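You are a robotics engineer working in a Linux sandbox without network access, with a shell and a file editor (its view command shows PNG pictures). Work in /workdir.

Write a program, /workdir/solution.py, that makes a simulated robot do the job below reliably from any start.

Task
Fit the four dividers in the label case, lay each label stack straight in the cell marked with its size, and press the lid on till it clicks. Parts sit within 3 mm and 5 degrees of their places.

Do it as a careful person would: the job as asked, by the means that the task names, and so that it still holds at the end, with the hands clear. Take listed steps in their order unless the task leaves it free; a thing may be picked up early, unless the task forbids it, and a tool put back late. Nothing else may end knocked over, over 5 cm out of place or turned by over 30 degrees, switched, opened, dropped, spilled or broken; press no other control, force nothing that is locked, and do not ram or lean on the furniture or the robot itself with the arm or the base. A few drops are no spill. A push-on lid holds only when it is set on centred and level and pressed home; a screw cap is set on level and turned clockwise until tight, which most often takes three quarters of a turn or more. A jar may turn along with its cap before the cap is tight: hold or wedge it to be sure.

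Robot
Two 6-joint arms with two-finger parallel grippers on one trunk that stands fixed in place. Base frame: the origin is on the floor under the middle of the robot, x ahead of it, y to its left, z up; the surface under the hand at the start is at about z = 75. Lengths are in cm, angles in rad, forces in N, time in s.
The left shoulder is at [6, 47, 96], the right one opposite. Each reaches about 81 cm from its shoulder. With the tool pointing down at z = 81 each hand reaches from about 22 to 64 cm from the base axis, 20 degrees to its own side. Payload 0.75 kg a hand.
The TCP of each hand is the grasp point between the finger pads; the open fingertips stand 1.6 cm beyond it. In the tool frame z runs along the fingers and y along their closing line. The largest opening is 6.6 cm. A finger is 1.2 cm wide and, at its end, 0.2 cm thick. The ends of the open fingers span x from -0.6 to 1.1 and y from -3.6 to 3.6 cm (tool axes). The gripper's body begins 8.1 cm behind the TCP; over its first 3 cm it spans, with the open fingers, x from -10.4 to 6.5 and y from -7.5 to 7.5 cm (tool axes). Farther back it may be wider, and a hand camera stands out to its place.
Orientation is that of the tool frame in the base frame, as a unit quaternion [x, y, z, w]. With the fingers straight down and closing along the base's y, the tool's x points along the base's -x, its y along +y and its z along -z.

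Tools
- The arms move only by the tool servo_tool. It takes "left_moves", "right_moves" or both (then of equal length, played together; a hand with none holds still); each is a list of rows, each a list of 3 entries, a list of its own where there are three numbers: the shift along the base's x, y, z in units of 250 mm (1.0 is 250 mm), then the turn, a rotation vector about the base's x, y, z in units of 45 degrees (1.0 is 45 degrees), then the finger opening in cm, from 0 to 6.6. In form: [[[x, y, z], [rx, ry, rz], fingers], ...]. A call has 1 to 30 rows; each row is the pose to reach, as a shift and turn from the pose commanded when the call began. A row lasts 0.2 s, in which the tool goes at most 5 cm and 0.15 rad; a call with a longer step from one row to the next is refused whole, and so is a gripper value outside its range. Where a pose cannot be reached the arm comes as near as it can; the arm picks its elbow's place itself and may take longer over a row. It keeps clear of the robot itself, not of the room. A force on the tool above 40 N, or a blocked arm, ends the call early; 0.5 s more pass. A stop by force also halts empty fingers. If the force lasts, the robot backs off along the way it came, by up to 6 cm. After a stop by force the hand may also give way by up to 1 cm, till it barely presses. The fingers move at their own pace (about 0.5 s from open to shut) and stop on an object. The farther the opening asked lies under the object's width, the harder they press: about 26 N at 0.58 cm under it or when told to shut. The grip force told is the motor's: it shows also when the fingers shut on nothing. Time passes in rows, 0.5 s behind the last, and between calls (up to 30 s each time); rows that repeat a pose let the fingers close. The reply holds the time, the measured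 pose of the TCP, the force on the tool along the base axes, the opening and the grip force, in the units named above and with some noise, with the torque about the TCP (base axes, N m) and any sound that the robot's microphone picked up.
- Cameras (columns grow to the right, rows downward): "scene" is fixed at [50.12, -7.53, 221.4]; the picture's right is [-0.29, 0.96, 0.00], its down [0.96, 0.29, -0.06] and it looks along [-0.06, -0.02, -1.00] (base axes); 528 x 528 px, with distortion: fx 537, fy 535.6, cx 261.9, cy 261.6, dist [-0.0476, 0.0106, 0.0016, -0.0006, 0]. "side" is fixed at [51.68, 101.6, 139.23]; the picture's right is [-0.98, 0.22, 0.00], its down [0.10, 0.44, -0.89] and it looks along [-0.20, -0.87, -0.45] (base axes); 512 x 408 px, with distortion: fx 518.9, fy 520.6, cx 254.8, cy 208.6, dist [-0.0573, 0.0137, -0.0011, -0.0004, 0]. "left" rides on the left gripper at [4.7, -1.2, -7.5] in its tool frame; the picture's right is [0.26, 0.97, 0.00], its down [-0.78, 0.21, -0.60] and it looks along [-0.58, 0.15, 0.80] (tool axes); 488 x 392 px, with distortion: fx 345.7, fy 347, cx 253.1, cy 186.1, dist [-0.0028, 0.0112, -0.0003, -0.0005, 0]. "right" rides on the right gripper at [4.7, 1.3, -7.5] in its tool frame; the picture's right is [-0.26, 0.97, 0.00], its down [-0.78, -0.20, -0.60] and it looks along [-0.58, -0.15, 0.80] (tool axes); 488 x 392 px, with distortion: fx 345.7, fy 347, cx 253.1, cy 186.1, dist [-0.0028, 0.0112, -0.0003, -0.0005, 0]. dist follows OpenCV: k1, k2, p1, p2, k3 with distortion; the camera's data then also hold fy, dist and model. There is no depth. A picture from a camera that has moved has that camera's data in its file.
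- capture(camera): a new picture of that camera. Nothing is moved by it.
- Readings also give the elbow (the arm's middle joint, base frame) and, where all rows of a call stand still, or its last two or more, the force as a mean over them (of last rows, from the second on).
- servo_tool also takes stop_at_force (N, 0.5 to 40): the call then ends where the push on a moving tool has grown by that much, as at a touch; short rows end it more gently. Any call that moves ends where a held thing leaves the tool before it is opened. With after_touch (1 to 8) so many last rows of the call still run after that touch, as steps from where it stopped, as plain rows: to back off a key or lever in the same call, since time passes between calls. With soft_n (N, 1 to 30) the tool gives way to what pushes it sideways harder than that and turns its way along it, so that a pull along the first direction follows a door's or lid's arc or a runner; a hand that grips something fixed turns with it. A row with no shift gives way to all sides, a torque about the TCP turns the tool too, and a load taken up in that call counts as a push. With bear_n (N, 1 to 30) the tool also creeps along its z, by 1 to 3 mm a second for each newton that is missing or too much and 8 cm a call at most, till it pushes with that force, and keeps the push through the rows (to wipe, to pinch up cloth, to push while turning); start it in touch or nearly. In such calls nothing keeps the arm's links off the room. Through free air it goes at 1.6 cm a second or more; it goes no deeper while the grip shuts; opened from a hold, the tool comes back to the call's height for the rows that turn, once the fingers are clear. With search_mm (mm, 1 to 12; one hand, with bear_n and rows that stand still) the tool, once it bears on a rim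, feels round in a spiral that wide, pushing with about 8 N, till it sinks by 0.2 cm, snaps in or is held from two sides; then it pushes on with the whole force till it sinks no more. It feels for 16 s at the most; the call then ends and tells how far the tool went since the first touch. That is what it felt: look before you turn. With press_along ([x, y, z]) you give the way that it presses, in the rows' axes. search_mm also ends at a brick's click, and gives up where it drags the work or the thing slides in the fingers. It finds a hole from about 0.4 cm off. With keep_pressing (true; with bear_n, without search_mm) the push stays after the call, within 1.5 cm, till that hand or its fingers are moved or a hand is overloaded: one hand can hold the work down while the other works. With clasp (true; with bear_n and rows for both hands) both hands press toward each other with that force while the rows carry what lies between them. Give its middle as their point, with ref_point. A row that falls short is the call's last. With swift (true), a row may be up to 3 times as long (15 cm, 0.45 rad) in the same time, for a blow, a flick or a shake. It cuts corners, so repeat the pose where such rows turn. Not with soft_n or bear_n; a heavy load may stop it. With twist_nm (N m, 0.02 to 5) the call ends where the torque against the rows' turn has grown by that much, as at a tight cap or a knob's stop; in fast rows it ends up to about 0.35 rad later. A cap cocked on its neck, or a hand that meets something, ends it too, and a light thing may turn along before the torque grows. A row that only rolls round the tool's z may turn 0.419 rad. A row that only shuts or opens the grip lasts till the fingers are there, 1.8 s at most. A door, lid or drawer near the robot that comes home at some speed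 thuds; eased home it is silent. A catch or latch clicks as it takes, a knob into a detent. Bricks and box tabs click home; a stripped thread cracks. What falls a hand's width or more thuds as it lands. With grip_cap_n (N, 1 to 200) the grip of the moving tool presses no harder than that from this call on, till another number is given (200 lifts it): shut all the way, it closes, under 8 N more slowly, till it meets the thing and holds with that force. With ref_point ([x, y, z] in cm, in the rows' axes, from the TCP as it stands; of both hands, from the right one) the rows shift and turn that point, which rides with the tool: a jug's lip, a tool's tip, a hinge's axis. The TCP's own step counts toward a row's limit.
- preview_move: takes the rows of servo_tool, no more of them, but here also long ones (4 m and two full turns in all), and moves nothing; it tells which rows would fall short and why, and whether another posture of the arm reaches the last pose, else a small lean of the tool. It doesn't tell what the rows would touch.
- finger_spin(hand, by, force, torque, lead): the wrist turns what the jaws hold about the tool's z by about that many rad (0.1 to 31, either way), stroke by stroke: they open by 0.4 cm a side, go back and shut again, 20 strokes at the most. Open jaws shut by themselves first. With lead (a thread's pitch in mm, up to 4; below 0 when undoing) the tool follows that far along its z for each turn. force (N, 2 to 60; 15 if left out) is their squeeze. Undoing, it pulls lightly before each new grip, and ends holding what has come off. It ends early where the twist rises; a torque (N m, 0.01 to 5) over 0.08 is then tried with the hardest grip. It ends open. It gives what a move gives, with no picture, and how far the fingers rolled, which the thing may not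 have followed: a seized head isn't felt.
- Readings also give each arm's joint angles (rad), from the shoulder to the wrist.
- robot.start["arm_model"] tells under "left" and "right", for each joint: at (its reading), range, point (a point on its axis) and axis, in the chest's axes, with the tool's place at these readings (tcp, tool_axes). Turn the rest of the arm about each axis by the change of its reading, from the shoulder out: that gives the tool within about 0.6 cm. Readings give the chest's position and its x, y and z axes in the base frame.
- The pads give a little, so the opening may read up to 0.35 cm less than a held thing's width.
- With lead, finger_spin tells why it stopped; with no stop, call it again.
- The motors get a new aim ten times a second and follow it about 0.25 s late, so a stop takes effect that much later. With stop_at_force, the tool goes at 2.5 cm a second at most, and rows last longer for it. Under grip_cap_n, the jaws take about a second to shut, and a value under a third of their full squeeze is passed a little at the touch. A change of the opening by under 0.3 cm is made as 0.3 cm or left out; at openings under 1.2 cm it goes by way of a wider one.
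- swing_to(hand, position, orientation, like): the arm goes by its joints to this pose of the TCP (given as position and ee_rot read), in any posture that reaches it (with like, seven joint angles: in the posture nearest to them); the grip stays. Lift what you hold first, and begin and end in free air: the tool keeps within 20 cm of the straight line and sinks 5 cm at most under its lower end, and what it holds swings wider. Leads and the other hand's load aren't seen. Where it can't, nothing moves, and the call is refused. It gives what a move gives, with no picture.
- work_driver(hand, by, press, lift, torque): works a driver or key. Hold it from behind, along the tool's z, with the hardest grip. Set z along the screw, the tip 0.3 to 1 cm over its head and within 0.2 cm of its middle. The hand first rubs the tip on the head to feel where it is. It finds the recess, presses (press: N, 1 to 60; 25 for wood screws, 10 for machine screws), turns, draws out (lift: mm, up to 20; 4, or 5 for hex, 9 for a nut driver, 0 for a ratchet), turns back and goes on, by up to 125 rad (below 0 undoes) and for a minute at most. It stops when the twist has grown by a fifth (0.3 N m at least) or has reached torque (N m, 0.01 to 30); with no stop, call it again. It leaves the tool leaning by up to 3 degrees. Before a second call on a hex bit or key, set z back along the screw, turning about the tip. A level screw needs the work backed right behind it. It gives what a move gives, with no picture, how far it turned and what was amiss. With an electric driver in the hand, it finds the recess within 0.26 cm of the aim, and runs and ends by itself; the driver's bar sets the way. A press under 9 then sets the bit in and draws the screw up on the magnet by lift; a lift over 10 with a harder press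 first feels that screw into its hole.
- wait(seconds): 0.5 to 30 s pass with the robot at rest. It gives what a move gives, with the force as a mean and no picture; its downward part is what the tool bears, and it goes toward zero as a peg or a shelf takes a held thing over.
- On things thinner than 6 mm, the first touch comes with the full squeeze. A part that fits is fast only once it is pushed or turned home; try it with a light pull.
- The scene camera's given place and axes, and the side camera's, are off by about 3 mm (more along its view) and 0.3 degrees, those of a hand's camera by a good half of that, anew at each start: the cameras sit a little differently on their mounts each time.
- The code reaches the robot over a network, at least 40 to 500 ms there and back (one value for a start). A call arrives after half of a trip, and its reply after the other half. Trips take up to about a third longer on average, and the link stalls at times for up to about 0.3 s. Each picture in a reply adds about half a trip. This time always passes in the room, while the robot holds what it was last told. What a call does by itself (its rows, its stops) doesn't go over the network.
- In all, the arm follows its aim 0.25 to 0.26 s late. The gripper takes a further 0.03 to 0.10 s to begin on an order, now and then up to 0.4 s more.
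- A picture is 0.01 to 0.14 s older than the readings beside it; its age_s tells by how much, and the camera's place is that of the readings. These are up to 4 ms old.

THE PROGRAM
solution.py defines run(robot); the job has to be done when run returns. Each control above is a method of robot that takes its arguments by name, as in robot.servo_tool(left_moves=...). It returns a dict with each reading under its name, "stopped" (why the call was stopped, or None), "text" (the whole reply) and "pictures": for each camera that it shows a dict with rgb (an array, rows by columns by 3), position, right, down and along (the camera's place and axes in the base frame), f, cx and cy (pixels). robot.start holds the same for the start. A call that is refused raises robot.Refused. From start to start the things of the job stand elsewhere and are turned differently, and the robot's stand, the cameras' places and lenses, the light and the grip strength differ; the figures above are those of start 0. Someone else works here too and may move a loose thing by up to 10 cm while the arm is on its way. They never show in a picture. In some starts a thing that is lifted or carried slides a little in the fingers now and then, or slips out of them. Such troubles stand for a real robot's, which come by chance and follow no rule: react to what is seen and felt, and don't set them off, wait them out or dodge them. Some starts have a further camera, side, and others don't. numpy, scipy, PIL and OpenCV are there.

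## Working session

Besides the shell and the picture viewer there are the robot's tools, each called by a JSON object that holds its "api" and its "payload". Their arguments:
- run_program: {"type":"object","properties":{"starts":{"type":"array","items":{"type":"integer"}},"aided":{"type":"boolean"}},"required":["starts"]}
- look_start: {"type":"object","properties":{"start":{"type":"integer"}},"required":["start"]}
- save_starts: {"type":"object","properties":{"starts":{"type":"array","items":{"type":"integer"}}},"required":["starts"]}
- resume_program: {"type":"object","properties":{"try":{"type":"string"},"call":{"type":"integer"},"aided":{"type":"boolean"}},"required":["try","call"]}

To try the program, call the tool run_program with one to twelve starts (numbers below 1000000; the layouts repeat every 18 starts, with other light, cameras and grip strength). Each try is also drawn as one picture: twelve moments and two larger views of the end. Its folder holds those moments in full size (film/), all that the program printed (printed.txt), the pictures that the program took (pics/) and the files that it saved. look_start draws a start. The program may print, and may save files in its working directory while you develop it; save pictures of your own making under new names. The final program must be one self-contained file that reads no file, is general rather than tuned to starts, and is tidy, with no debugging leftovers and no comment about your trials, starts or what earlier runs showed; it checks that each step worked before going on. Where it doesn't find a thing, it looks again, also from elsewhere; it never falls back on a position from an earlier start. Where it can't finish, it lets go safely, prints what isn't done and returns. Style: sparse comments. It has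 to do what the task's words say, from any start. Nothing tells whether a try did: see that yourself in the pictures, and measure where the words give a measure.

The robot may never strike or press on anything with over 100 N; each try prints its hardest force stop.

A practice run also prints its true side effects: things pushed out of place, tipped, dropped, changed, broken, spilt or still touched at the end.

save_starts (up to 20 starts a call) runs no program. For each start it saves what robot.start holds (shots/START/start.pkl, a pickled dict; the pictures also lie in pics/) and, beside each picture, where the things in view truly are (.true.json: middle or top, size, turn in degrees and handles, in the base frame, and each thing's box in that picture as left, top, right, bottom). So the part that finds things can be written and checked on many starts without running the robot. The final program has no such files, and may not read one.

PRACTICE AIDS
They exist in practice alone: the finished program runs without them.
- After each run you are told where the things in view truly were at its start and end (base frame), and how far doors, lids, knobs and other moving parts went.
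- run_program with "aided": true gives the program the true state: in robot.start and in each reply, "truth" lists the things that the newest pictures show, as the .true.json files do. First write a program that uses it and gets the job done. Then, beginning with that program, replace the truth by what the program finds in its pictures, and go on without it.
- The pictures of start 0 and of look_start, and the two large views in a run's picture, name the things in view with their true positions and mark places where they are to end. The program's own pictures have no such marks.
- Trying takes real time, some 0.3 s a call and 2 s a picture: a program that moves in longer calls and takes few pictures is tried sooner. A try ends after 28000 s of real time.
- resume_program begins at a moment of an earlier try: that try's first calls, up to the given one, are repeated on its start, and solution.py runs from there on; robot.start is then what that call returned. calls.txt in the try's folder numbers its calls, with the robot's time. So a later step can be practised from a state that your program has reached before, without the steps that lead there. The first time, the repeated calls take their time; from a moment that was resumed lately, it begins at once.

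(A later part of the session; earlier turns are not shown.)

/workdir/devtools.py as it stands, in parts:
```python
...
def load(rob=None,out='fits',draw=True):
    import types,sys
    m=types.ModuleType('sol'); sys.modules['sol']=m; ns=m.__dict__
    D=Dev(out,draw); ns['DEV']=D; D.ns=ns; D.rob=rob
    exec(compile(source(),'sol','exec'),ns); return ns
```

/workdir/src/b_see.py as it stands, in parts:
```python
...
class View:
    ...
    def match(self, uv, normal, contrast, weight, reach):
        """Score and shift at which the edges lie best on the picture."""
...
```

```bash
cd /workdir && cat src/e_steps.py; cat exp_full.py; cat solution.py; cat devtools.py
```

```text
    # ---- taking and letting go

    def take(self, arm, thing, grasp, opening, company, squeeze=200):
        """Grips the thing with the tool at `grasp` in its frame."""
        def above(height):
            return arm.within_reach(raised(thing.pose @ grasp, height))

        arm.opening = 6.6
        other = self.right if arm is self.left else self.left
        self.move({arm: self.over(arm, above(6)), other: self.over(other, self.aside(other))})
        if not self.spot(self.view(arm), *company, least=0.4):
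            raise Trouble(f'the {thing.name} is not in sight')
        self.go(arm, above(2.5), pace=1.5)
        self.spot(self.view(arm), thing)
        arm.opening = opening
        self.go(arm, above(1.8), pace=1.5, pause=1)
        self.settle(arm, above(1.8), (0.3, 0.2, 0.3), 1.0)
        self.go(arm, above(0), pace=1.0)
        self.settle(arm, above(0), (0.2, 0.12, 0.15), 1.0)
        self.grip(arm, 0, grip_cap_n=squeeze)
        closing = abs(grasp[:3, 1]).round()
        slide = diff(inv(thing.pose) @ arm.pose, grasp) * np.r_[1 - closing, closing]
        thing.play = np.r_[0.6 * (1 - closing) + 0.04, (5 * closing + 0.7) * DEG]
        thing.put(arm.pose @ inv(shifted(grasp, slide)), 0.3 * thing.play + spread(0.02, 0.2), arm)
        self.go(arm, arm.within_reach(raised(arm.pose, 3)), pace=1.0)

    def carry_to(self, thing, place):
        """Tool pose that brings the held thing to this place in the case's frame."""
        return self.case.pose @ place @ inv(thing.local)

    def misfit(self, thing, place):
        """Shift and turn of the thing from its place in the case, in the place's axes."""
        return diff(inv(self.case.pose @ place) @ thing.pose, pose())

    def watch(self, thing, place):
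        """Measures the case with both hands' cameras and the thing with the left one."""
        self.spot(self.view(self.right), self.case)
        view = self.view(self.left)
        self.spot(view, self.case)
        seen = self.spot(view, thing, least=0.45)
        DEV.say('  rel', self.misfit(thing, place) / spread(1, 1))  #DEV
        return seen

    def release(self, arm, thing, opening, parent):
        thing.put(thing.pose, spread(0.1, 0.5), parent)
        self.grip(arm, opening)
        self.go(arm, arm.within_reach(raised(arm.pose, 3)), pace=1.0)

    # ---- dividers

    def plan_divider(self, divider, seat):
        options = []
        for heading, flip, tilt in itertools.product((0, 180), (0, np.pi), range(-20, 31, 5)):
            grasp, place = hand(0.5 * Z, heading, tilt), seat @ flat(0, 0, 0, flip)
            pick, put = divider.pose @ grasp, self.case.pose @ place @ grasp
            if put[1, 0] > -0.5 and all(self.right.reaches(raised(T, h), 1) for T in (pick, put) for h in (0, 5)):
                options.append((abs(tilt - 15) + 4 * abs(self.right.joints(pick) - self.right.joints(put))[5], grasp, place))
        if not options:
            raise Trouble(f'the {divider.name} or its place is out of reach')
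        return min(options, key=lambda option: option[0])[1:]

    def fit_divider(self, divider, seat):
        arm, length = self.right, divider.shape.boxes[0][1][0]
        grasp, seat = self.plan_divider(divider, seat)
        self.take(arm, divider, grasp, 2.0, [d for d in self.dividers if not d.parent])
        side = np.sign(grasp[0, 0])
        rim, slope = CASE[2] - CASE_FLOOR, 0.9 / length

        def at(gap, height, pitch=0.0, across=0.0):
            corner = side * length / 2 * X
            return self.carry_to(divider, seat @ pose(corner + (-side * gap, across, height), turn(Y * side * pitch)) @ pose(-corner))

        self.move({arm: self.over(arm, at(0, rim + 3)), self.left: [self.watch_pose(125 if length == LONG else 90)]})
        self.watch(divider, seat)
        for across in (0, 0, 0.15, -0.15):
            self.go(arm, at(0.25, rim + 0.5, slope), pace=1.0)
            self.watch(divider, seat)
            self.settle(arm, at(0.25, rim + 0.5, slope), (0.1, 0.15, 0.15), 0.6)
            self.go(arm, at(0.25, rim - 0.4, slope), pace=0.6)
            self.go(arm, at(-0.15, rim - 0.4, slope), pace=0.3, touching=True)
            self.go(arm, at(-0.1, rim - 0.35), pace=0.3, touching=True)
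            self.watch(divider, seat)
            self.settle(arm, at(0, rim - 0.35, 0, across), (0.3, 0.07, 0.15), 0.5, 4)
            DEV.say('  entry', self.misfit(divider, seat) / spread(1, 1))  #DEV
            self.go(arm, at(0, 1.0, 0, across), pace=0.5, touching=True)
            if self.misfit(divider, seat)[2] < 1.45:
                self.go(arm, at(0, -0.15), pace=0.5, touching=True)
                self.press([arm], 12)
                self.watch(divider, seat)
                off = self.misfit(divider, seat)
                if off[2] + abs(off[4]) * length / 2 < 0.4:
                    break
            DEV.say('stuck', self.misfit(divider, seat) / spread(1, 1))  #DEV
            self.go(arm, at(0, rim + 0.8), pace=0.8)
        else:
            raise Trouble(f'the {divider.name} does not go in')
        self.go(arm, arm.pose, touching=True)
        self.release(arm, divider, 1.3, self.case)
        divider.play = spread(0.2, 1)
        self.watch(divider, seat)
        DEV.say('placed', self.misfit(divider, seat) / spread(1, 1))  #DEV
        divider.put(self.case.pose @ seat, spread(0.03, 0.2), self.case)

    def fit_dividers(self):
        longs = [flat(s * PITCH[0] / 2, 0, CASE_FLOOR, np.pi / 2) for s in (1, -1)]
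        shorts = [flat(0, s * PITCH[1] / 2, CASE_FLOOR) for s in (1, -1)]
        for divider, seat in zip(self.dividers[::2] + self.dividers[1::2], longs + shorts):
            DEV.say('==', divider.name); DEV.save(self)  #DEV
            self.fit_divider(divider, seat)

    # ---- stacks

    def plan_stack(self, arm, source, goal, rough=False):
        """Cost and grasp for moving a stack; a rough grasp may be a little askew."""
        options = [(np.inf, None)]
        skews = range(0, 16, 5) if rough else [0]
        for tilt, lean, skew in itertools.product((10, 15, 20, 25, 30, 35), skews, skews):
            grasp = hand((STACK[2] - 0.9) * Z, (90 + skew) * arm.side, tilt, lean * arm.side)
            room = REACH - max(arm.stretch(raised(T @ grasp, h)) for T in (source, goal) for h in (0, 3))
            if room > 0.3 and all(arm.reaches(T @ grasp) for T in (source, goal)):
                options.append((tilt + 3 * lean + 4 * skew + 15 * max(0, 2 - room), grasp))
        return min(options, key=lambda option: option[0])

    def cell(self, stack):
        return flat(*PITCH * SIZES[stack.name][1], CASE_FLOOR)

    def take_stack(self, arm, stack, grasp):
        self.take(arm, stack, grasp, 4.4, [stack], squeeze=14)
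        if abs(arm.gap - STACK[0]) > 0.5:
            raise Trouble(f'the stack {stack.name} is not in the grip')

    def pass_on(self, stack, spot):
        """The left hand sets the stack down where the right one reaches it."""
        options = []
        for yaw in range(0, -36, -5):
            goal = flat(*spot, TRAY_FLOOR, yaw * DEG)
            cost, grasp = self.plan_stack(self.left, stack.pose, goal, rough=True)
            options.append((cost + self.plan_stack(self.right, goal, self.case.pose @ self.cell(stack))[0] - 0.3 * yaw, goal, grasp))
        cost, goal, grasp = min(options, key=lambda option: option[0])
        if cost == np.inf:
            raise Trouble(f'the stack {stack.name} is out of reach')
        self.take_stack(self.left, stack, grasp)
        put = goal @ inv(stack.local)
        self.go(self.left, *self.over(self.left, raised(put, 2.5), TABLE + 8.5))
        self.go(self.left, raised(put, -0.1), pace=1.0, touching=True)
        self.release(self.left, stack, 4.4, None)
        stack.play = on_table(0.7, 3)
        stack.put(flat(*stack.pose[:2, 3], TRAY_FLOOR, yaw_of(stack.pose)), on_table(0.3, 4))

    def lay_stack(self, arm, stack, grasp):
        cell = self.cell(stack)
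        self.take_stack(arm, stack, grasp)
        self.go(arm, *self.over(arm, arm.within_reach(self.carry_to(stack, raised(cell, 5.5))), TABLE + 8.5))
        for height in (3.0, 1.0):
            view = self.view(arm)
            self.spot(view, self.case)
            self.spot(view, stack)
            DEV.say('  rel', self.misfit(stack, cell) / spread(1, 1))  #DEV
            self.go(arm, self.carry_to(stack, raised(cell, height)), pace=1.0)
            self.settle(arm, self.carry_to(stack, raised(cell, height)), (0.2, 0.2, 0.3), 1.5)
        self.go(arm, self.carry_to(stack, raised(cell, 0.2)), pace=0.6)
        self.settle(arm, self.carry_to(stack, raised(cell, 0.15)), (0.1, 0.1, 0.2), 1.2)
        self.go(arm, self.carry_to(stack, raised(cell, -0.1)), pace=0.6, touching=True)
        DEV.say('  down', self.misfit(stack, cell) / spread(1, 1))  #DEV
        self.release(arm, stack, arm.gap + 0.6, self.case)
        arm.opening, stack.play = 6.6, on_table(0.4, 3)
        self.go(arm, arm.within_reach(raised(arm.pose, 3)))
        view = self.view(arm)
        self.spot(view, self.case)
        self.spot(view, stack)
        DEV.say('placed', self.misfit(stack, cell) / spread(1, 1))  #DEV

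    def lay_stacks(self):
        order = sorted(self.stacks, key=lambda stack: stack.pose[0, 3] + stack.pose[1, 3])
        spot = order[0].pose[:2, 3] - 0.5
        for stack in order:
            DEV.say('==', stack.name); DEV.save(self)  #DEV
            goal = self.case.pose @ self.cell(stack)
            if all(self.plan_stack(arm, stack.pose, goal)[1] is None for arm in self.arms):
                self.pass_on(stack, spot)
            arm = min(self.arms, key=lambda arm: self.plan_stack(arm, stack.pose, goal)[0])
            self.lay_stack(arm, stack, self.plan_stack(arm, stack.pose, goal)[1])

    # ---- lid

    def close_lid(self):
        DEV.say('==', 'lid'); DEV.save(self)  #DEV
        arm, lid, seat = self.right, self.lid, flat(0, 0, LID_SEAT)
        grasps = [hand((LID[2] + 0.35) * Z, -90, tilt) for tilt in range(0, 31, 5)]
        grasp = next(g for g in grasps if all(arm.reaches(raised(T @ g, 4), 1) for T in (lid.pose, self.case.pose @ seat)))
        self.take(arm, lid, grasp, 3.5, [lid])
        lid.shape, self.left.opening = lid_shape(DARK), 6.6
        self.move({arm: self.over(arm, self.carry_to(lid, raised(seat, 4.5)), TABLE + 10), self.left: [self.watch_pose(125)]})
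        self.watch(lid, seat)
        self.move({arm: [self.carry_to(lid, raised(seat, 2))], self.left: [self.watch_pose(90)]})
        self.watch(lid, seat)
        self.settle(arm, self.carry_to(lid, raised(seat, 1.0)), (0.08, 0.08, 0.2), 0.5, 4)
        self.watch(lid, seat)
        self.go(arm, self.carry_to(lid, raised(seat, 0.1)), pace=0.4, touching=True)
        self.watch(lid, seat)
        self.press([arm], 12)
        self.watch(lid, seat)
        self.press([arm], 38)
        DEV.say('snapped', self.snapped, arm.force, self.misfit(lid, seat) / spread(1, 1))  #DEV
        self.go(arm, arm.pose, touching=True)
        self.release(arm, lid, 3.5, self.case)
        self.watch(lid, seat)
def main(ns,robot):
    globals().update(ns); import traceback
    j=Job(robot); L,R=j.arms
    j.survey([j.case,j.lid]+j.stacks+j.dividers)
    j.calibrate()
    for step in (j.fit_dividers,j.lay_stacks,j.close_lid):
        try: step()
        except Trouble as e:
            print('TROUBLE',e)
            for a in j.arms: j.view(a)
            robot.capture(camera='scene')
            break
    j.move({a:j.over(a,j.home(a),93) for a in j.arms}); robot.capture(camera='scene')
import sys; sys.path.insert(0,'/workdir')
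import devtools, contextlib, traceback
def run(robot):
    rob=devtools.Recorder(robot); ns=devtools.load(rob); e={}
    with open('log.txt','w') as f, contextlib.redirect_stdout(f):
        try:
            exec(open('/workdir/exp.py').read(),e); e['main'](ns,rob)
        except Exception: traceback.print_exc(file=f)
import numpy as np, cv2, pickle, os, time, gzip
np.set_printoptions(precision=2,suppress=True,linewidth=200)
PARTS=['a_base','b_see','c_world','d_job','e_steps']
def source(dev=True):
    s=''.join(open(f'/workdir/src/{p}.py').read() for p in PARTS if os.path.exists(f'/workdir/src/{p}.py'))
    if not dev: s=''.join(l for l in s.splitlines(True) if not l.rstrip().endswith('#DEV'))
    return s
class Dev:
    def __init__(s,out='fits',draw=True): s.n=0; s.k=0; s.out=out; s.draw=draw; s.ns=None; s.quiet=False; s.pic=0; os.makedirs(out,exist_ok=True)
    def say(s,*a): print(*[f'c{s.rob.n}']*(a[0]=='=='),*[np.round(x,2) if isinstance(x,(float,np.floating,np.ndarray)) else x for x in a],flush=True)
    def save(s,job):
        class P(pickle.Pickler):
            def persistent_id(_,o): return 'robot' if o is job.robot else None
        if isinstance(s.rob,Recorder): P(open(f'job{s.rob.n}.pkl','wb')).dump(job)
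    def restore(s,path):
        class U(pickle.Unpickler):
            def persistent_load(_,o): return s.rob
        return U(open(path,'rb')).load()
    def move(s,L):
        ns=s.ns; r=s.reply
        if s.quiet and not r['stopped']: return
        for arm,t in L['ways'].items():
            e=ns['diff'](arm.pose,t[-1]) if t else np.zeros(6)
            print(f"  t{r['time']:.0f} c{s.rob.n} {arm.name[0]} n{len(L['aims'][arm])}",np.round(arm.pose[:3,3],1),'err',np.round(e[:3]*10,1),np.round(e[3:]*57.3,1),'F',np.round(arm.force),'g',arm.gap,(r['stopped'] or '')[:110],' '.join(x for x in r['text'].split('\n') if any(w in x.lower() for w in ('sound','click','thud','heard'))),flush=True)
    def fit(s,L):
        view,seen=L['view'],L['seen']; good=(abs(L['miss'])<1.2)&(L['trust']>.1); ok=not(L['share']<L['least'] or L['surprise']>80)
        s.n+=1; names='+'.join(b.name[:5] for b in L['bodies']) if len(L['bodies'])<4 else f"{L['bodies'][0].name[:5]}+{len(L['bodies'])-1}"
        rms=np.sqrt(np.mean(L['miss'][good]**2)) if good.any() else 9
        print(f"  fit{s.n} {view.camera.parent.name[0]} {names} n{len(good)} share {L['share']:.2f} rms {rms:.2f} sur {L['surprise']:.0f}",'' if ok else 'FAIL',flush=True)
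        if s.draw:
            z=2; im=cv2.resize(((view.rgb/255)**.8*255).astype(np.uint8)[:,:,::-1],None,fx=z,fy=z,interpolation=cv2.INTER_CUBIC).copy()
            cv2.drawContours(im,cv2.findContours(cv2.resize(view.mask,None,fx=z,fy=z),cv2.RETR_LIST,cv2.CHAIN_APPROX_SIMPLE)[0],-1,(160,90,0),1)
            for u,g in zip(view.project(seen.points()),good): cv2.circle(im,tuple(np.round(((u+.5)*z-.5)*8).astype(int)),12,(0,255,0) if g else (0,0,255),-1,cv2.LINE_AA,3)
            cv2.imwrite(f'{s.out}/{s.n:03d}.jpg',im,[cv2.IMWRITE_JPEG_QUALITY,88])
class Recorder:
    def __init__(s,robot):
        s.robot=robot; s.start=robot.start; s.Refused=robot.Refused; s.f=open('tape.pkl','wb'); s.n=0; s.last=robot.start; s.put('start',{},robot.start)
    def put(s,name,kw,r):
        r=dict(r); r['pictures']={c:dict(p,rgb=cv2.imencode('.png',p['rgb'])[1]) for c,p in r.get('pictures',{}).items()}
        pickle.dump((name,kw,r),s.f); s.f.flush()
    def __getattr__(s,name):
        def call(**kw):
            r=getattr(s.robot,name)(**kw); s.n+=1; s.last=r; s.put(name,kw,r); return r
        return call
def tape(path):
    out=[]
    with open(path+'/tape.pkl','rb') as f:
        while True:
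            try: name,kw,r=pickle.load(f)
            except Exception: return out
            for p in r['pictures'].values(): p['rgb']=cv2.imdecode(p['rgb'],1)
            out.append((name,kw,r))
class End(BaseException): pass
class Replay:
    class Refused(Exception): pass
    def __init__(s,path): s.t=tape(path); s.start=s.last=s.t[0][2]; s.n=0
    def __getattr__(s,name):
        def call(**kw):
            if s.n+1>=len(s.t): raise End('tape end')
            n,k,r=s.t[s.n+1]
            if n!=name or k.get('camera')!=kw.get('camera'): raise End(f'diverged at {s.n+1}: {name} {kw.get("camera")} vs {n} {k.get("camera")}')
            s.n+=1; s.last=r; return r
        return call
def load(rob=None,out='fits',draw=True):
    import types,sys
    m=types.ModuleType('sol'); sys.modules['sol']=m; ns=m.__dict__
    D=Dev(out,draw); ns['DEV']=D; D.ns=ns; D.rob=rob
    exec(compile(source(),'sol','exec'),ns); return ns
```

```bash
cd /workdir && ls runs && ls runs/009_start9 | head -40 && cat dry.py && cat shots/0/*scene*.true.json 2>/dev/null | head -c 2500; ls shots | head -50 | tr '\n' ' '
```

```text
002_start1
003_start1
004_start10
004_start13
004_start2
004_start6
005_start2
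005_start6
006_start11
006_start15
006_start3
006_start4
007_start11
007_start4
008_start0
008_start3
009_start0
009_start11
009_start15
009_start2
009_start6
009_start9
010_start11
010_start15
010_start22
010_start43
010_start64
010_start85
calls.txt
film
film.png
fits
job125.pkl
job145.pkl
job165.pkl
job187.pkl
job207.pkl
job227.pkl
job246.pkl
job271.pkl
job302.pkl
job333.pkl
job37.pkl
job66.pkl
job8.pkl
job95.pkl
log.txt
pics
printed.txt
solution.py
tape.pkl
import sys,io,contextlib,fake,devtools,numpy as np
for st in map(int,sys.argv[1:]):
    rob=fake.Fake(st); ns=devtools.load(rob,'viz/fits'); D=ns['DEV']; D.quiet=True; D.say=lambda *a:None
    ns['Job'].spot=lambda *a,**k:True; ns['World'].fit=lambda *a,**k:True
    g=ns['Job'].grip; n=[0]
    def grip(s,arm,o,**k):
        g(s,arm,o,**k)
        if o==0: arm.gap=2.6; n[0]+=1
    ns['Job'].grip=grip; ns['Arm'].DEAD_BAND=np.zeros(6); ns['Arm'].COMPLIANCE=0
    e={}; exec(open('exp.py').read(),e); e['main'](ns,rob); print(st,'t',round(rob.r['time']),'calls',rob.n,'grips',n,rob.lo['right'][3:],rob.hi['right'][[1,4,5]],rob.lo['left'][3:],rob.hi['left'][[1,4,5]])
0 1 10 11 12 13 14 15 16 17 2 3 4 5 6 7 8 9 
```

View /workdir/start0/pics/000_scene.png

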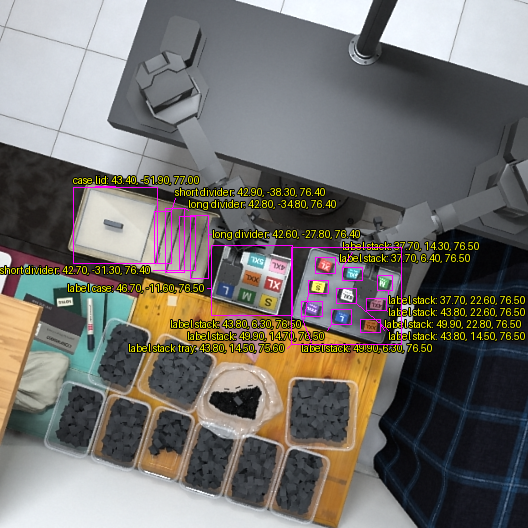

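```bash
cd /workdir && cat fake.py | head -60; grep -n "== S\b" -A48 runs/009_start9/log.txt | cut -c1-170; ls shots/0 shots/0/pics; python3 -c "
import json;d=json.load(open('shots/0/pics/'+[f for f in __import__('os').listdir('shots/0/pics') if 'scene' in f and 'true' in f][0]));print(json.dumps(d)[:1500])"
```

```text
# dry run: perfect arms, start pictures only
import sys,pickle,devtools,numpy as np
from kin import *
class Fake:
    class Refused(Exception): pass
    def __init__(s,st):
        s.start=pickle.load(open(f'shots/{st}/start.pkl','rb')); s.r=dict(s.start); s.n=0
        s.T={h:readpose(s.start,h) for h in('left','right')}; s.q={h:q6(s.start,h) for h in s.T}; s.lo={h:np.ones(6)*9 for h in s.T}; s.hi={h:-np.ones(6)*9 for h in s.T}
    def capture(s,camera): return {'pictures':{camera:s.start['pictures'][camera]}}
    def servo_tool(s,**kw):
        for h in s.T:
            if h+'_moves' not in kw: continue
            T0=s.T[h]; assert len(kw[h+'_moves'])<=30
            for p,w,g in kw[h+'_moves']:
                T=pose(Rot.from_rotvec(np.array(w)*np.pi/4).as_matrix()@T0[:3,:3],T0[:3,3]+np.array(p)*25); d=diff(T,s.T[h])
                assert np.linalg.norm(d[:3])<=5 and np.linalg.norm(d[3:])<=.15,d
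                s.T[h]=T; s.q[h]=ik(h,T,s.q[h]); s.lo[h]=np.minimum(s.lo[h],s.q[h]); s.hi[h]=np.maximum(s.hi[h],s.q[h])
            s.r.update({h+'_position':T[:3,3],h+'_ee_rot':Rot.from_matrix(T[:3,:3]).as_quat(),h+'_joint angles':np.insert(s.q[h],2,0),h+'_finger_gap':g or 2.6}); n=len(kw[h+'_moves'])
        s.r['time']+=.2*n+.7; s.r['stopped']=None; s.n+=1; return dict(s.r)
if __name__=='__main__':
    rob=Fake(int(sys.argv[1])); ns=devtools.load(rob,'viz/fits'); ns['DEV'].quiet=True; e={}
    exec(open(sys.argv[2]).read(),e); e['main'](ns,rob); print(rob.r['time'],rob.lo,rob.hi)
236:c145 == S
237-  t196 c146 r n6 [42.4 -5.1 84.5] err [-1.5 -0.  -0.1] [-0.1 -0.  -0. ] F [1. 0. 2.] g 6.59  
238-  t196 c146 l n6 [34.  17.  91.6] err [-0.4  1.1  0.2] [0.1 0.3 0.2] F [ 3. -3. -1.] g 6.59  
239-  fit90 r S n70 share 0.97 rms 0.38 sur 3 
240-  t198 c148 r n3 [42.8 -4.4 80.8] err [ 1.4 -1.1 -1.4] [-0.4 -0.1 -0.1] F [-5. -4.  0.] g 6.59  
241-  fit91 r S n72 share 0.94 rms 0.49 sur 1 
242-  t199 c150 r n2 [42.6 -4.4 80.1] err [-0.4 -1.2 -2.2] [-0.1 -0.1  0.1] F [0. 1. 1.] g 4.44  
243-  t200 c151 r n2 [42.6 -4.4 78.5] err [-0.6 -0.8  0.2] [-0.1  0.2 -0.2] F [-1. -1.  2.] g 4.44  
244-  t202 c152 r n2 [42.6 -4.3 78.5] err [0. 0. 0.] [0. 0. 0.] F [-4. -5.  3.] g 2.66  
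245-  t204 c153 r n4 [42.5 -4.2 81.2] err [-0.8  1.  -2.7] [0.1 0.1 0.3] F [ 0.  1. -4.] g 2.66  
246-  t205 c154 r n6 [ 52.6 -17.5  84.1] err [ 2.1 -1.3  0.9] [ 0.1  0.4 -0.3] F [ 8.  4. -0.] g 2.66  
247-  fit92 r case n259 share 0.98 rms 0.23 sur 0 
248-  fit93 r S n62 share 0.77 rms 0.53 sur 1 
249-  rel [ 0.18 -0.02  5.56  0.69  0.51 -0.51]
250-  t207 c156 r n4 [ 52.3 -17.3  81.8] err [-1.5  2.1  2.6] [ 0.2 -0.4 -0. ] F [2. 2. 2.] g 2.66  
251-  t208 c157 r n1 [ 52.5 -17.5  81.5] err [ 0.3 -0.5 -0.3] [ 0.1 -0.1  0.2] F [-6. -3. -0.] g 2.66  
252-  fit94 r case n190 share 0.98 rms 0.28 sur 0 
253-  fit95 r S n60 share 0.79 rms 0.53 sur 0 
254-  rel [ 0.04 -0.05  2.98  0.28 -0.06  0.12]
255-  t210 c159 r n3 [ 52.3 -17.5  79.6] err [-1.3  0.   0.1] [-0.1  0.1  0. ] F [-0. -0.  1.] g 2.66  
256-  t211 c160 r n2 [ 52.4 -17.4  78.8] err [0.1 0.6 0.6] [-0.1 -0.1  0.1] F [-4. -2.  1.] g 2.66  
257-  t212 c161 r n1 [ 52.5 -17.4  78.6] err [1.1 0.4 1.5] [ 0.3 -0.1 -0.3] F [2. 1. 4.] g 2.66  
258-  down [ 0.12  0.05  0.06  0.26 -0.06 -0.28]
259-  t213 c162 r n2 [ 52.5 -17.5  78.7] err [0. 0. 0.] [0. 0. 0.] F [-2. -1.  0.] g 3.26  
260-  t215 c163 r n4 [ 52.6 -17.6  81.3] err [ 1.  -1.1 -3.1] [-0.   0.3 -0.2] F [-0.  1. -4.] g 3.26  
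261-  t216 c164 r n1 [ 52.7 -17.5  84.5] err [1.  0.1 1.6] [-0.2 -0.2  0. ] F [ 2.  1. -3.] g 6.59  
262-  fit96 r case n423 share 0.95 rms 0.29 sur 5 
263-  fit97 r S n65 share 0.69 rms 0.43 sur 1 
264-placed [ 0.03  0.06  0.09  0.32 -0.08 -0.27]
265-c165 == 5XL
266-  t219 c166 r n10 [36.3  2.7 84.5] err [0.2 0.6 0.6] [-0.3 -0.7  0.5] F [-0.  0.  1.] g 6.59  
267-  t219 c166 l n10 [34.  16.8 91.3] err [ 0.3 -0.7 -1.9] [0.1 0.1 0.1] F [-1.  2. -0.] g 6.59  
268-  fit98 r 5XL n70 share 0.97 rms 0.35 sur 4 
269-  t220 c168 r n3 [36.5  3.4 81. ] err [ 0.6 -1.3  0.7] [-0.2  0.1 -0.2] F [-4. -6.  1.] g 6.59  
270-  fit99 r 5XL n76 share 0.96 rms 0.43 sur 0 
271-  t222 c170 r n2 [36.3  3.5 80.2] err [-1.2 -0.5 -1. ] [ 0.1  0.3 -0. ] F [-0. -0.  1.] g 4.4  
272-  t223 c171 r n3 [36.3  3.3 78.3] err [-1.5 -2.  -1.9] [-0.4  0.4  0. ] F [-2. -4.  1.] g 4.4  
273-  t224 c172 r n1 [36.6  3.7 78.3] err [ 1.   1.7 -1.3] [ 0.4 -0.3 -0.1] F [-2. -2.  0.] g 4.4  
274-  t225 c173 r n1 [36.4  3.4 78.3] err [-1.  -1.4 -1.4] [-0.5  0.3  0. ] F [ 3.  4. -3.] g 4.4  
275-  t226 c174 r n2 [36.4  3.3 78.4] err [0. 0. 0.] [0. 0. 0.] F [ 4.  6. -0.] g 2.66  
276-  t228 c175 r n4 [36.4  3.5 81.3] err [ 0.   1.4 -1.1] [0.1 0.1 0.2] F [ 2.  1. -3.] g 2.66  
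277-  t231 c176 r n10 [ 42.7 -23.9  84.9] err [2.2 0.2 9.4] [ 0.8  0.1 -0.4] F [ 5.  2. -2.] g 2.66  
278-  fit100 r case n107 share 1.00 rms 0.21 sur 1 
279-  fit101 r 5XL n61 share 0.82 rms 0.51 sur 0 
280-  rel [ 0.18  0.01  6.41  1.6  -0.01 -0.4 ]
281-  t233 c178 r n5 [ 42.2 -23.9  81.5] err [-2.2  0.3  0.4] [ 0.  -0.2  0.1] F [2. 0. 2.] g 2.66  
282-  t233 c179 r n1 [ 42.5 -24.   81.5] err [ 0.9 -1.3 -0.4] [ 0.1 -0.1  0.1] F [-3. -2.  1.] g 2.66  
283-  fit102 r case n129 share 0.98 rms 0.31 sur 0 
284-  fit103 r 5XL n61 share 0.78 rms 0.49 sur 0 
shots/0:
pics
start.pkl

shots/0/pics:
000_left.json
000_left.png
000_left.true.json
000_right.json
000_right.png
000_right.true.json
000_scene.json
000_scene.png
000_scene.true.json
000_side.json
000_side.png
000_side.true.json
{"time_s": 0.0, "things": [{"name": "label case", "centre": [46.7, -11.6, 76.5], "size": [18.6, 15.6, 3.0], "yaw": -89.0, "tilt": 0, "foot_top_z": [75.0, 78.0], "box": [211, 245, 292, 315]}, {"name": "long divider", "centre": [42.6, -27.8, 76.4], "size": [17.9, 0.3, 2.0], "yaw": 2.0, "tilt": 0, "foot_top_z": [75.4, 77.4], "box": [190, 215, 208, 278]}, {"name": "short divider", "centre": [42.7, -31.3, 76.4], "size": [14.9, 0.3, 2.0], "yaw": 2.0, "tilt": 0, "foot_top_z": [75.4, 77.4], "box": [179, 216, 195, 270]}, {"name": "long divider", "centre": [42.8, -34.8, 76.4], "size": [17.9, 0.3, 2.0], "yaw": 2.0, "tilt": 0, "foot_top_z": [75.4, 77.4], "box": [165, 208, 184, 272]}, {"name": "short divider", "centre": [42.9, -38.3, 76.4], "size": [14.9, 0.3, 2.0], "yaw": 2.0, "tilt": 0, "foot_top_z": [75.4, 77.4], "box": [154, 211, 171, 263]}, {"name": "label stack", "centre": [43.8, 6.3, 76.5], "size": [4.8, 2.7, 2.3], "yaw": -86.0, "tilt": 0, "foot_top_z": [75.4, 77.7], "box": [308, 280, 328, 293]}, {"name":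 "label stack", "centre": [37.7, 22.6, 76.5], "size": [4.8, 2.7, 2.3], "yaw": -93.0, "tilt": 0, "foot_top_z": [75.4, 77.7], "box": [377, 275, 392, 290]}, {"name": "label stack", "centre": [49.9, 14.7, 76.5], "size": [4.8, 2.7, 2.3], "yaw": -92.0, "tilt": 0, "foot_top_z": [75.4, 77.7], "box": [331, 309, 351, 324]}, {"name": "label stack", "centre": [37.7, 6.4, 76.5], "size": [4.8, 2.7, 2.3], "yaw": -96.0, "tilt": 0, "foot_top_z": [75.4, 77.7], "box": [315, 257, 335, 273]}, {"name": 
```

View /workdir/runs/009_start9/film.png

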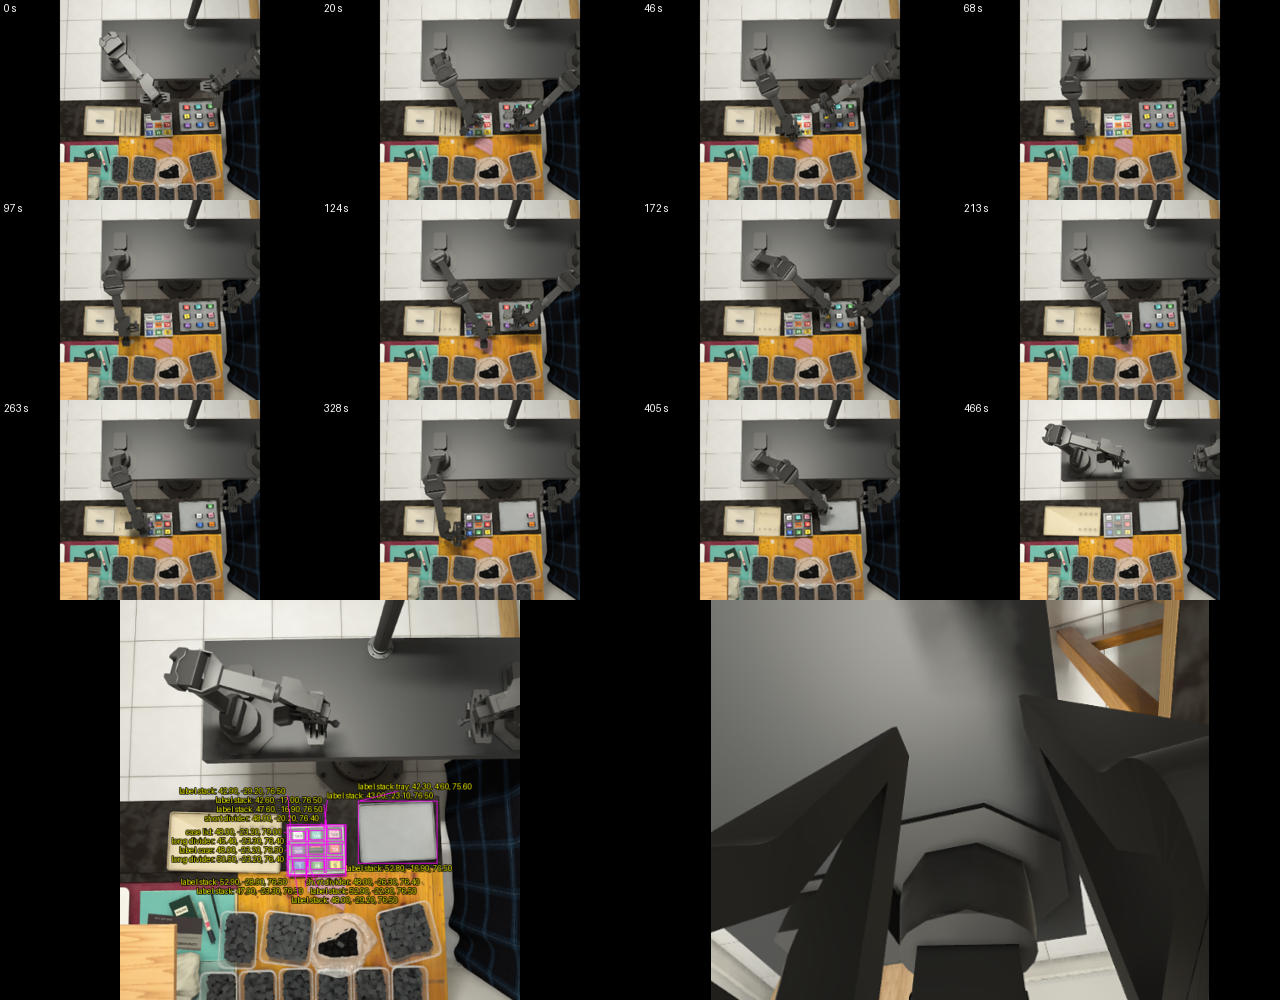

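```bash
cd /workdir && export OMP_NUM_THREADS=1; grep -h "^c66 ==" -A52 runs/009_start9/log.txt | cut -c1-150 | grep -v "fit.* case"; python3 - <<'E'
import json
for s in range(18):
    d=json.load(open(f'shots/{s}/pics/000_scene.true.json'))['things']
    g=lambda n:[(t['centre'][:2],t['yaw'],t['size'][:2]) for t in d if t['name']==n]
    print(s,'case',[x[:2] for x in g('label case')],'tray',[x[:2] for x in g('label stack tray')],'lid',[x[:2] for x in g('case lid')],'div',g('long divider')[0][:2] if g('long divider') else None)
print(set(t['name'] for t in d), g('label stack tray'))
E
nproc; free -g | head -2
```

```text
c66 == short divider
  t97 c67 r n26 [ 46.1 -41.8  83.7] err [-0.6  0.6  1.9] [ 1.   1.8 -0.3] F [ 0. -0.  2.] g 6.55  
  t97 c67 l n26 [34.2 16.9 92.6] err [ 1.7 -0.  10.1] [ 2.8  0.9 -0.2] F [ 4. -4. -0.] g 6.59  
  fit48 r short+short n194 share 0.84 rms 0.37 sur 3 
  t98 c69 r n3 [ 46.2 -41.9  80. ] err [-0.2  1.  -0. ] [0.3 0.4 0.2] F [1. 1. 2.] g 6.55  
  fit49 r short n98 share 0.55 rms 0.40 sur 0 
  t100 c71 r n2 [ 46.1 -42.   79.2] err [-0.7 -0.2 -1.6] [-0.4  0.   0.2] F [-1. -0.  2.] g 2.0  
  t101 c72 r n2 [ 46.1 -42.   77.5] err [-0.8 -0.4  0.3] [-0.   0.1  0.3] F [-2.  0.  2.] g 2.0  
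  t102 c73 r n2 [ 46.2 -42.   77.5] err [0. 0. 0.] [0. 0. 0.] F [ 2. -0.  5.] g 0.22  
  t104 c74 r n4 [ 46.4 -42.1  80.6] err [ 2.  -0.7  1.1] [ 0.1 -0.5 -0.2] F [ 2.  0. -3.] g 0.22  
  t110 c75 r n29 [ 48.6 -19.9  82.6] err [-1.3  0.1 -4.2] [-0.6  0.2  0.3] F [-2. -1.  2.] g 0.22  
  t110 c75 l n29 [44.  -2.2 89.6] err [-1.3  0.7 -9.1] [2.5 1.5 0.1] F [-7.  6. -0.] g 6.59  
  fit52 l short n87 share 0.56 rms 0.51 sur 0 
  rel [-0.18 -0.01  5.13 -0.45 -0.56  0.33]
  t112 c78 r n2 [ 48.9 -20.   80.8] err [ 0.5 -1.2 -1.4] [-0.2  0.3 -0.1] F [ 7.  5. -2.] g 0.22  
  fit55 l short n80 share 0.70 rms 0.62 sur 0 
  rel [ 0.3  -0.12  3.4  -0.21 -3.21 -0.02]
  t114 c81 r n2 [ 48.8 -19.9  80.2] err [-0.4 -0.3  1.1] [-0.  -0.2 -0.1] F [ 0. -0.  2.] g 0.22  
  t115 c82 r n2 [ 48.6 -19.9  79.9] err [ 1.5  0.1 -1.7] [ 0.1  0.1 -0.2] F [ 8.  4. -2.] g 0.22  
  t116 c83 r n2 [ 48.7 -20.   79.6] err [ 1.4 -0.9 -0.1] [ 0.1 -0.5 -0.1] F [-7. -4.  1.] g 0.22  
  fit58 l short n82 share 0.64 rms 0.48 sur 0 
  rel [ 0.14 -0.09  2.14  0.06 -0.3  -0.32]
  t117 c86 r n1 [ 48.7 -19.8  79.6] err [ 1.   0.3 -0.4] [ 0.2 -0.3 -0.2] F [-6. -4.  0.] g 0.22  
  entry [ 0.11  0.03  2.14  0.18 -0.31 -0.22]
  t118 c87 r n3 [ 48.7 -19.8  78.6] err [0.7 0.6 1.4] [ 0.1 -0.3  0.1] F [1. 1. 1.] g 0.22  
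  t120 c88 r n6 [ 48.5 -19.9  77.4] err [-1.1 -0.8 -0.4] [0.1 0.3 0.1] F [ 2.  1. 13.] g 0.22  
  fit61 l short n74 share 0.66 rms 0.34 sur 1 
  rel [ 0.04 -0.07 -0.03  0.06 -0.2  -0.24]
  t122 c91 r n1 [ 48.5 -19.9  77.4] err [-0.2  0.   0. ] [ 0.1 -0.   0.1] F [6. 3. 8.] g 0.22  
  t124 c92 r n2 [ 48.5 -19.9  77.5] err [0. 0. 0.] [0. 0. 0.] F [-6. -2.  1.] g 1.33  
  t125 c93 r n4 [ 48.6 -19.8  80.4] err [ 1.   0.7 -1.1] [ 0.1 -0.1  0.1] F [ 3.  1. -3.] g 1.33  
  fit64 l short n101 share 0.66 rms 0.46 sur 0 
  rel [ 0.02 -0.08 -0.05 -0.01 -0.27 -0.18]
placed [ 0.02 -0.08 -0.05 -0.01 -0.27 -0.18]
c95 == short divider
  t136 c97 r n45 [ 45.6 -48.9  83.9] err [-2.9  1.3  3.7] [ 0.7  0.5 -0.3] F [-0.  2.  1.] g 6.55  
  t136 c97 l n45 [34.2 17.  92.5] err [2.2 0.5 9.4] [ 2.   1.9 -1.1] F [ 4. -4. -1.] g 6.59  
  fit65 r short n105 share 0.74 rms 0.45 sur 0 
  t138 c99 r n4 [ 46.  -48.9  80.2] err [0.9 0.8 1.9] [0.1 0.  0.1] F [0. 0. 2.] g 6.55  
  fit66 r short n98 share 0.61 rms 0.42 sur 0 
  t139 c101 r n2 [ 45.9 -49.   79.3] err [-0.1 -0.4 -0.3] [-0.3 -0.1  0.1] F [1. 0. 2.] g 2.04  
  t141 c102 r n3 [ 45.8 -49.   77.5] err [-1.  -0.2  0. ] [0.1 0.  0.1] F [ 0. -0.  2.] g 2.04  
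  t142 c103 r n2 [ 45.8 -49.   77.5] err [0. 0. 0.] [0. 0. 0.] F [ 1. -1.  5.] g 0.22  
0 case [([46.7, -11.6], -89.0)] tray [([43.8, 14.5], -90.0)] lid [([43.4, -51.9], -88.0)] div ([42.6, -27.8], 2.0)
1 case [([42.0, -5.1], -89.0)] tray [] lid [([40.1, -45.5], -91.0)] div ([40.5, -21.4], -1.0)
2 case [([36.3, -11.4], -91.0)] tray [([35.3, 13.7], -92.0)] lid [([35.2, -51.3], -86.0)] div ([33.3, -27.2], 4.0)
3 case [([43.6, -15.9], -96.0)] tray [([42.5, 9.5], -87.0)] lid [([43.8, -56.2], -90.0)] div ([43.8, -32.1], 0.0)
4 case [([52.3, -11.8], -94.0)] tray [([48.5, 14.0], -87.0)] lid [([50.4, -50.9], -91.0)] div ([50.7, -26.8], -1.0)
5 case [([50.5, -6.0], -90.0)] tray [([50.6, 18.7], -92.0)] lid [([50.9, -44.7], -91.0)] div ([51.2, -20.6], -1.0)
6 case [([41.8, -1.1], -91.0)] tray [([43.6, 24.2], -95.0)] lid [([45.1, -41.2], -93.0)] div ([46.5, -17.1], -3.0)
7 case [([50.5, -15.3], -86.0)] tray [([48.8, 9.5], -90.0)] lid [([49.6, -54.9], -89.0)] div ([49.1, -30.8], 1.0)
8 case [([42.8, -6.0], -88.0)] tray [([39.0, 19.0], -93.0)] lid [([38.4, -45.7], -93.0)] div ([39.5, -21.7], -3.0)
9 case [([48.1, -23.0], -88.0)] tray [([42.3, 4.6], -88.0)] lid [([44.5, -62.4], -92.0)] div ([45.5, -38.3], -2.0)
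10 case [([45.4, -16.1], -89.0)] tray [([41.7, 10.0], -90.0)] lid [([45.6, -56.1], -91.0)] div ([46.1, -32.0], -1.0)
11 case [([50.0, -11.8], -96.0)] tray [([50.0, 13.9], -94.0)] lid [([49.9, -52.4], -89.0)] div ([49.4, -28.3], 1.0)
12 case [([41.6, -11.7], -88.0)] tray [([40.3, 13.1], -89.0)] lid [([39.8, -51.3], -89.0)] div ([39.5, -27.2], 1.0)
13 case [([37.9, -6.8], -96.0)] tray [([37.1, 20.0], -89.0)] lid [([38.4, -47.1], -88.0)] div ([37.6, -23.0], 2.0)
14 case [([52.0, -10.1], -88.0)] tray [([48.5, 14.5], -94.0)] lid [([49.5, -51.3], -85.0)] div ([47.4, -27.3], 5.0)
15 case [([32.2, -1.0], -91.0)] tray [] lid [([36.0, -40.2], -88.0)] div ([35.4, -16.1], 2.0)
16 case [([53.3, -11.3], -91.0)] tray [([55.8, 14.3], -95.0)] lid [([52.7, -50.3], -90.0)] div ([52.7, -26.2], 0.0)
17 case [([45.5, -21.4], -93.0)] tray [([44.5, 4.8], -94.0)] lid [([43.3, -62.1], -97.0)] div ([46.3, -38.2], -7.0)
{'long divider', 'label stack', 'label stack tray', 'case lid', 'short divider', 'label case'} [([44.5, 4.8], -94.0, [26.0, 20.0])]
1
               total        used        free      shared  buff/cache   available
Mem:               3           0           3           0           0           3
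```

```bash
cd /workdir && export OMP_NUM_THREADS=1; cp -r src src_ctx3; python3 - <<'E'
import re,glob,collections,numpy as np
D=collections.defaultdict(list)
for f in glob.glob('runs/009*/log.txt')+glob.glob('runs/010*/log.txt'):
    ph='cal'
    for l in open(f):
        if '==' in l: ph='div' if 'divider' in l else 'lid' if 'lid' in l else 'stack'
        m=re.match(r'\s+fit\d+ (\w) (\S+).* n(\d+) share (\S+) rms (\S+) sur (\S+)',l)
        if m:
            n=m[2]; n=n if n[:4] in('case','long','shor','lid','fing') else 'stk'
            D[ph,m[1],n[:4]].append((float(m[4]),float(m[6]),int(m[3])))
for k in sorted(D):
    a=np.array(D[k]); print(k,len(a),'share',np.percentile(a[:,0],[0,2,10,50]).round(2),'sur',np.percentile(a[:,1],[90,100]).round(),'n',np.percentile(a[:,2],[0,10,50]))
E
grep -hE "^(case|lid|rack|[0-9X]*[SML]) " runs/009*/log.txt runs/008*/log.txt | awk '{a[$1]=a[$1]" "$2} END{for(k in a)print k,a[k]}'; cat t14.py | head -40
```

```text
('cal', 'l', 'case') 24 share [0.84 0.85 0.87 0.94] sur [6. 9.] n [561.  595.  617.5]
('cal', 'l', 'fing') 24 share [0.46 0.46 0.5  0.66] sur [2. 6.] n [57. 58. 58.]
('cal', 'r', 'case') 26 share [0.48 0.48 0.49 0.96] sur [ 6. 10.] n [376.  388.5 449. ]
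('cal', 'r', 'fing') 24 share [0.58 0.58 0.62 0.7 ] sur [2. 4.] n [57. 57. 58.]
('div', 'l', 'case') 113 share [0.43 0.69 0.8  0.9 ] sur [ 4. 15.] n [270.  351.8 456. ]
('div', 'l', 'fing') 7 share [0.64 0.64 0.65 0.69] sur [0. 1.] n [58. 58. 58.]
('div', 'l', 'long') 71 share [0.09 0.21 0.36 0.6 ] sur [ 7. 36.] n [53. 67. 89.]
('div', 'l', 'shor') 56 share [0.24 0.33 0.45 0.65] sur [ 2. 19.] n [ 55.   78.  111.5]
('div', 'r', 'case') 112 share [0.74 0.8  0.92 1.  ] sur [ 5. 13.] n [ 65.   80.1 125.5]
('div', 'r', 'fing') 14 share [0.34 0.36 0.4  0.5 ] sur [0. 1.] n [58. 58. 58.]
('div', 'r', 'long') 25 share [0.21 0.28 0.41 0.49] sur [5. 8.] n [100. 100. 100.]
('div', 'r', 'shor') 33 share [0.25 0.26 0.31 0.48] sur [4. 9.] n [94. 95. 98.]
('lid', 'l', 'case') 18 share [0.81 0.82 0.85 0.9 ] sur [0. 1.] n [68.  77.  96.5]
('lid', 'l', 'fing') 8 share [0.58 0.59 0.63 0.66] sur [0. 1.] n [57.  57.7 58. ]
('lid', 'l', 'lid') 50 share [0.5  0.61 0.65 0.74] sur [4. 6.] n [ 79.   85.9 152. ]
('lid', 'r', 'fing') 6 share [0.8 0.8 0.8 0.8] sur [0. 0.] n [57.  57.  57.5]
('lid', 'r', 'lid') 19 share [0.24 0.33 0.51 0.85] sur [ 9. 11.] n [54. 54. 98.]
('stack', 'l', 'case') 49 share [0.38 0.39 0.68 0.82] sur [3. 9.] n [ 44.  54. 136.]
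('stack', 'l', 'stk') 108 share [0.27 0.43 0.51 0.7 ] sur [ 3. 19.] n [48.  59.  65.5]
('stack', 'r', 'case') 56 share [0.67 0.75 0.79 0.9 ] sur [ 4. 14.] n [ 47.   65.  152.5]
('stack', 'r', 'stk') 100 share [0.22 0.4  0.56 0.75] sur [ 5. 18.] n [51.  60.  61.5]
5XL  0.64 0.53 0.78 0.64 0.69 0.72 0.64 0.66
lid  0.88 0.86 0.87 0.86 0.87 0.87 0.88 0.9
S  0.79 0.65 0.72 0.52 0.79 0.54 0.79 0.75
6XL  0.8 0.61 0.78 0.46 0.69 0.7 0.8 0.61
XXL  0.71 0.59 0.76 0.76 0.66 0.79 0.71 0.72
XL  0.43 0.56 0.62 0.38 0.51 0.45 0.43 0.59
4XL  0.68 0.46 0.76 0.51 0.58 0.64 0.68 0.58
case  0.84 0.73 0.82 0.79 0.82 0.83 0.84 0.75
L  0.8 0.59 0.77 0.64 0.73 0.77 0.8 0.65
rack  0.69 0.64 0.7 0.27 0.67 0.72 0.69 0.67
M  0.4 0.32 0.35 0.4 0.41 0.43 0.4 0.42
XXXL  0.65 0.52 0.73 0.58 0.65 0.68 0.65 0.57
import glob,devtools,numpy as np,cv2,pickle,json
def scenes(r):
    with open(r+'/tape.pkl','rb') as f:
        st=pickle.load(f)[2]
        while True:
            n,k,x=pickle.load(f)
            if 'scene' in x['pictures']: break
    p=x['pictures']['scene']; p['rgb']=cv2.imdecode(p['rgb'],1); return st,p
def test(s,st,p):
    class R: pass
    rob=R(); rob.start=st; rob.n=0; ns=devtools.load(rob,'viz/fits'); out=[]; ns['DEV'].say=lambda *a:out.append(a)
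    j=ns['Job'](rob); j.move=lambda *a,**k:None; rob.capture=lambda camera:{'pictures':{'scene':p}}
    j.survey([j.case]+j.dividers)
    T=json.load(open(glob.glob(f'shots/{s}/pics/*scene.true.json')[0]))['things']; d=[x for x in T if 'divider' in x['name']][0]; c=[x for x in T if x['name']=='label case'][0]
    print(s,round(out[1][1],2),(j.dividers[0].pose[:2,3]-d['centre'][:2]).round(1),round(out[1][3]-d['yaw'],1),'case',(j.case.pose[:2,3]-c['centre'][:2]).round(1),end=' | ')
for r in sorted(glob.glob('runs/009*')): test(int(r.split('start')[1]),*scenes(r))
for s in range(18):
    st=pickle.load(open(f'shots/{s}/start.pkl','rb')); test(s,st,st['pictures']['scene'])
```

```bash
cd /workdir && grep -nE "fit[0-9]+ . case.*share 0\.[3-6]" runs/009*/log.txt runs/010*/log.txt | cut -c1-110; grep -hE "^rack" runs/009*/log.txt
```

```text
runs/009_start11/log.txt:407:  fit132 r case n56 share 0.67 rms 0.41 sur 1 
runs/009_start11/log.txt:522:  fit158 l case n53 share 0.38 rms 0.19 sur 1 FAIL
runs/009_start11/log.txt:523:  fit159 l case n54 share 0.39 rms 0.19 sur 0 FAIL
runs/009_start11/log.txt:529:  fit161 l case n54 share 0.66 rms 0.38 sur 0 
runs/009_start11/log.txt:540:  fit163 l case n141 share 0.68 rms 0.30 sur 9 
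runs/009_start15/log.txt:18:  fit2 r case n534 share 0.48 rms 0.43 sur 6 FAIL
runs/009_start15/log.txt:19:  fit3 r case n533 share 0.49 rms 0.36 sur 5 FAIL
runs/009_start15/log.txt:194:  fit75 l case n323 share 0.43 rms 0.36 sur 0 FAIL
runs/009_start15/log.txt:489:  fit166 l case n101 share 0.66 rms 0.40 sur 1 
runs/009_start15/log.txt:522:  fit176 l case n248 share 0.66 rms 0.46 sur 0 
runs/009_start9/log.txt:153:  fit60 l case n339 share 0.67 rms 0.42 sur 4 
runs/009_start9/log.txt:160:  fit63 l case n369 share 0.69 rms 0.38 sur 1 
runs/010_start15/log.txt:18:  fit2 r case n531 share 0.49 rms 0.35 sur 6 FAIL
runs/010_start15/log.txt:19:  fit3 r case n532 share 0.49 rms 0.34 sur 5 FAIL
rack 0.69 [ 43.25 -32.5 ] 2.0
rack 0.64 [ 49.5  -33.75] 2.0
rack 0.7 [ 36.25 -21.  ] 2.0
rack 0.27 [ 33.75 -35.5 ] 4.0
rack 0.67 [ 46.  -22.5] -4.0
rack 0.72 [ 45.5  -44.25] -2.0
```

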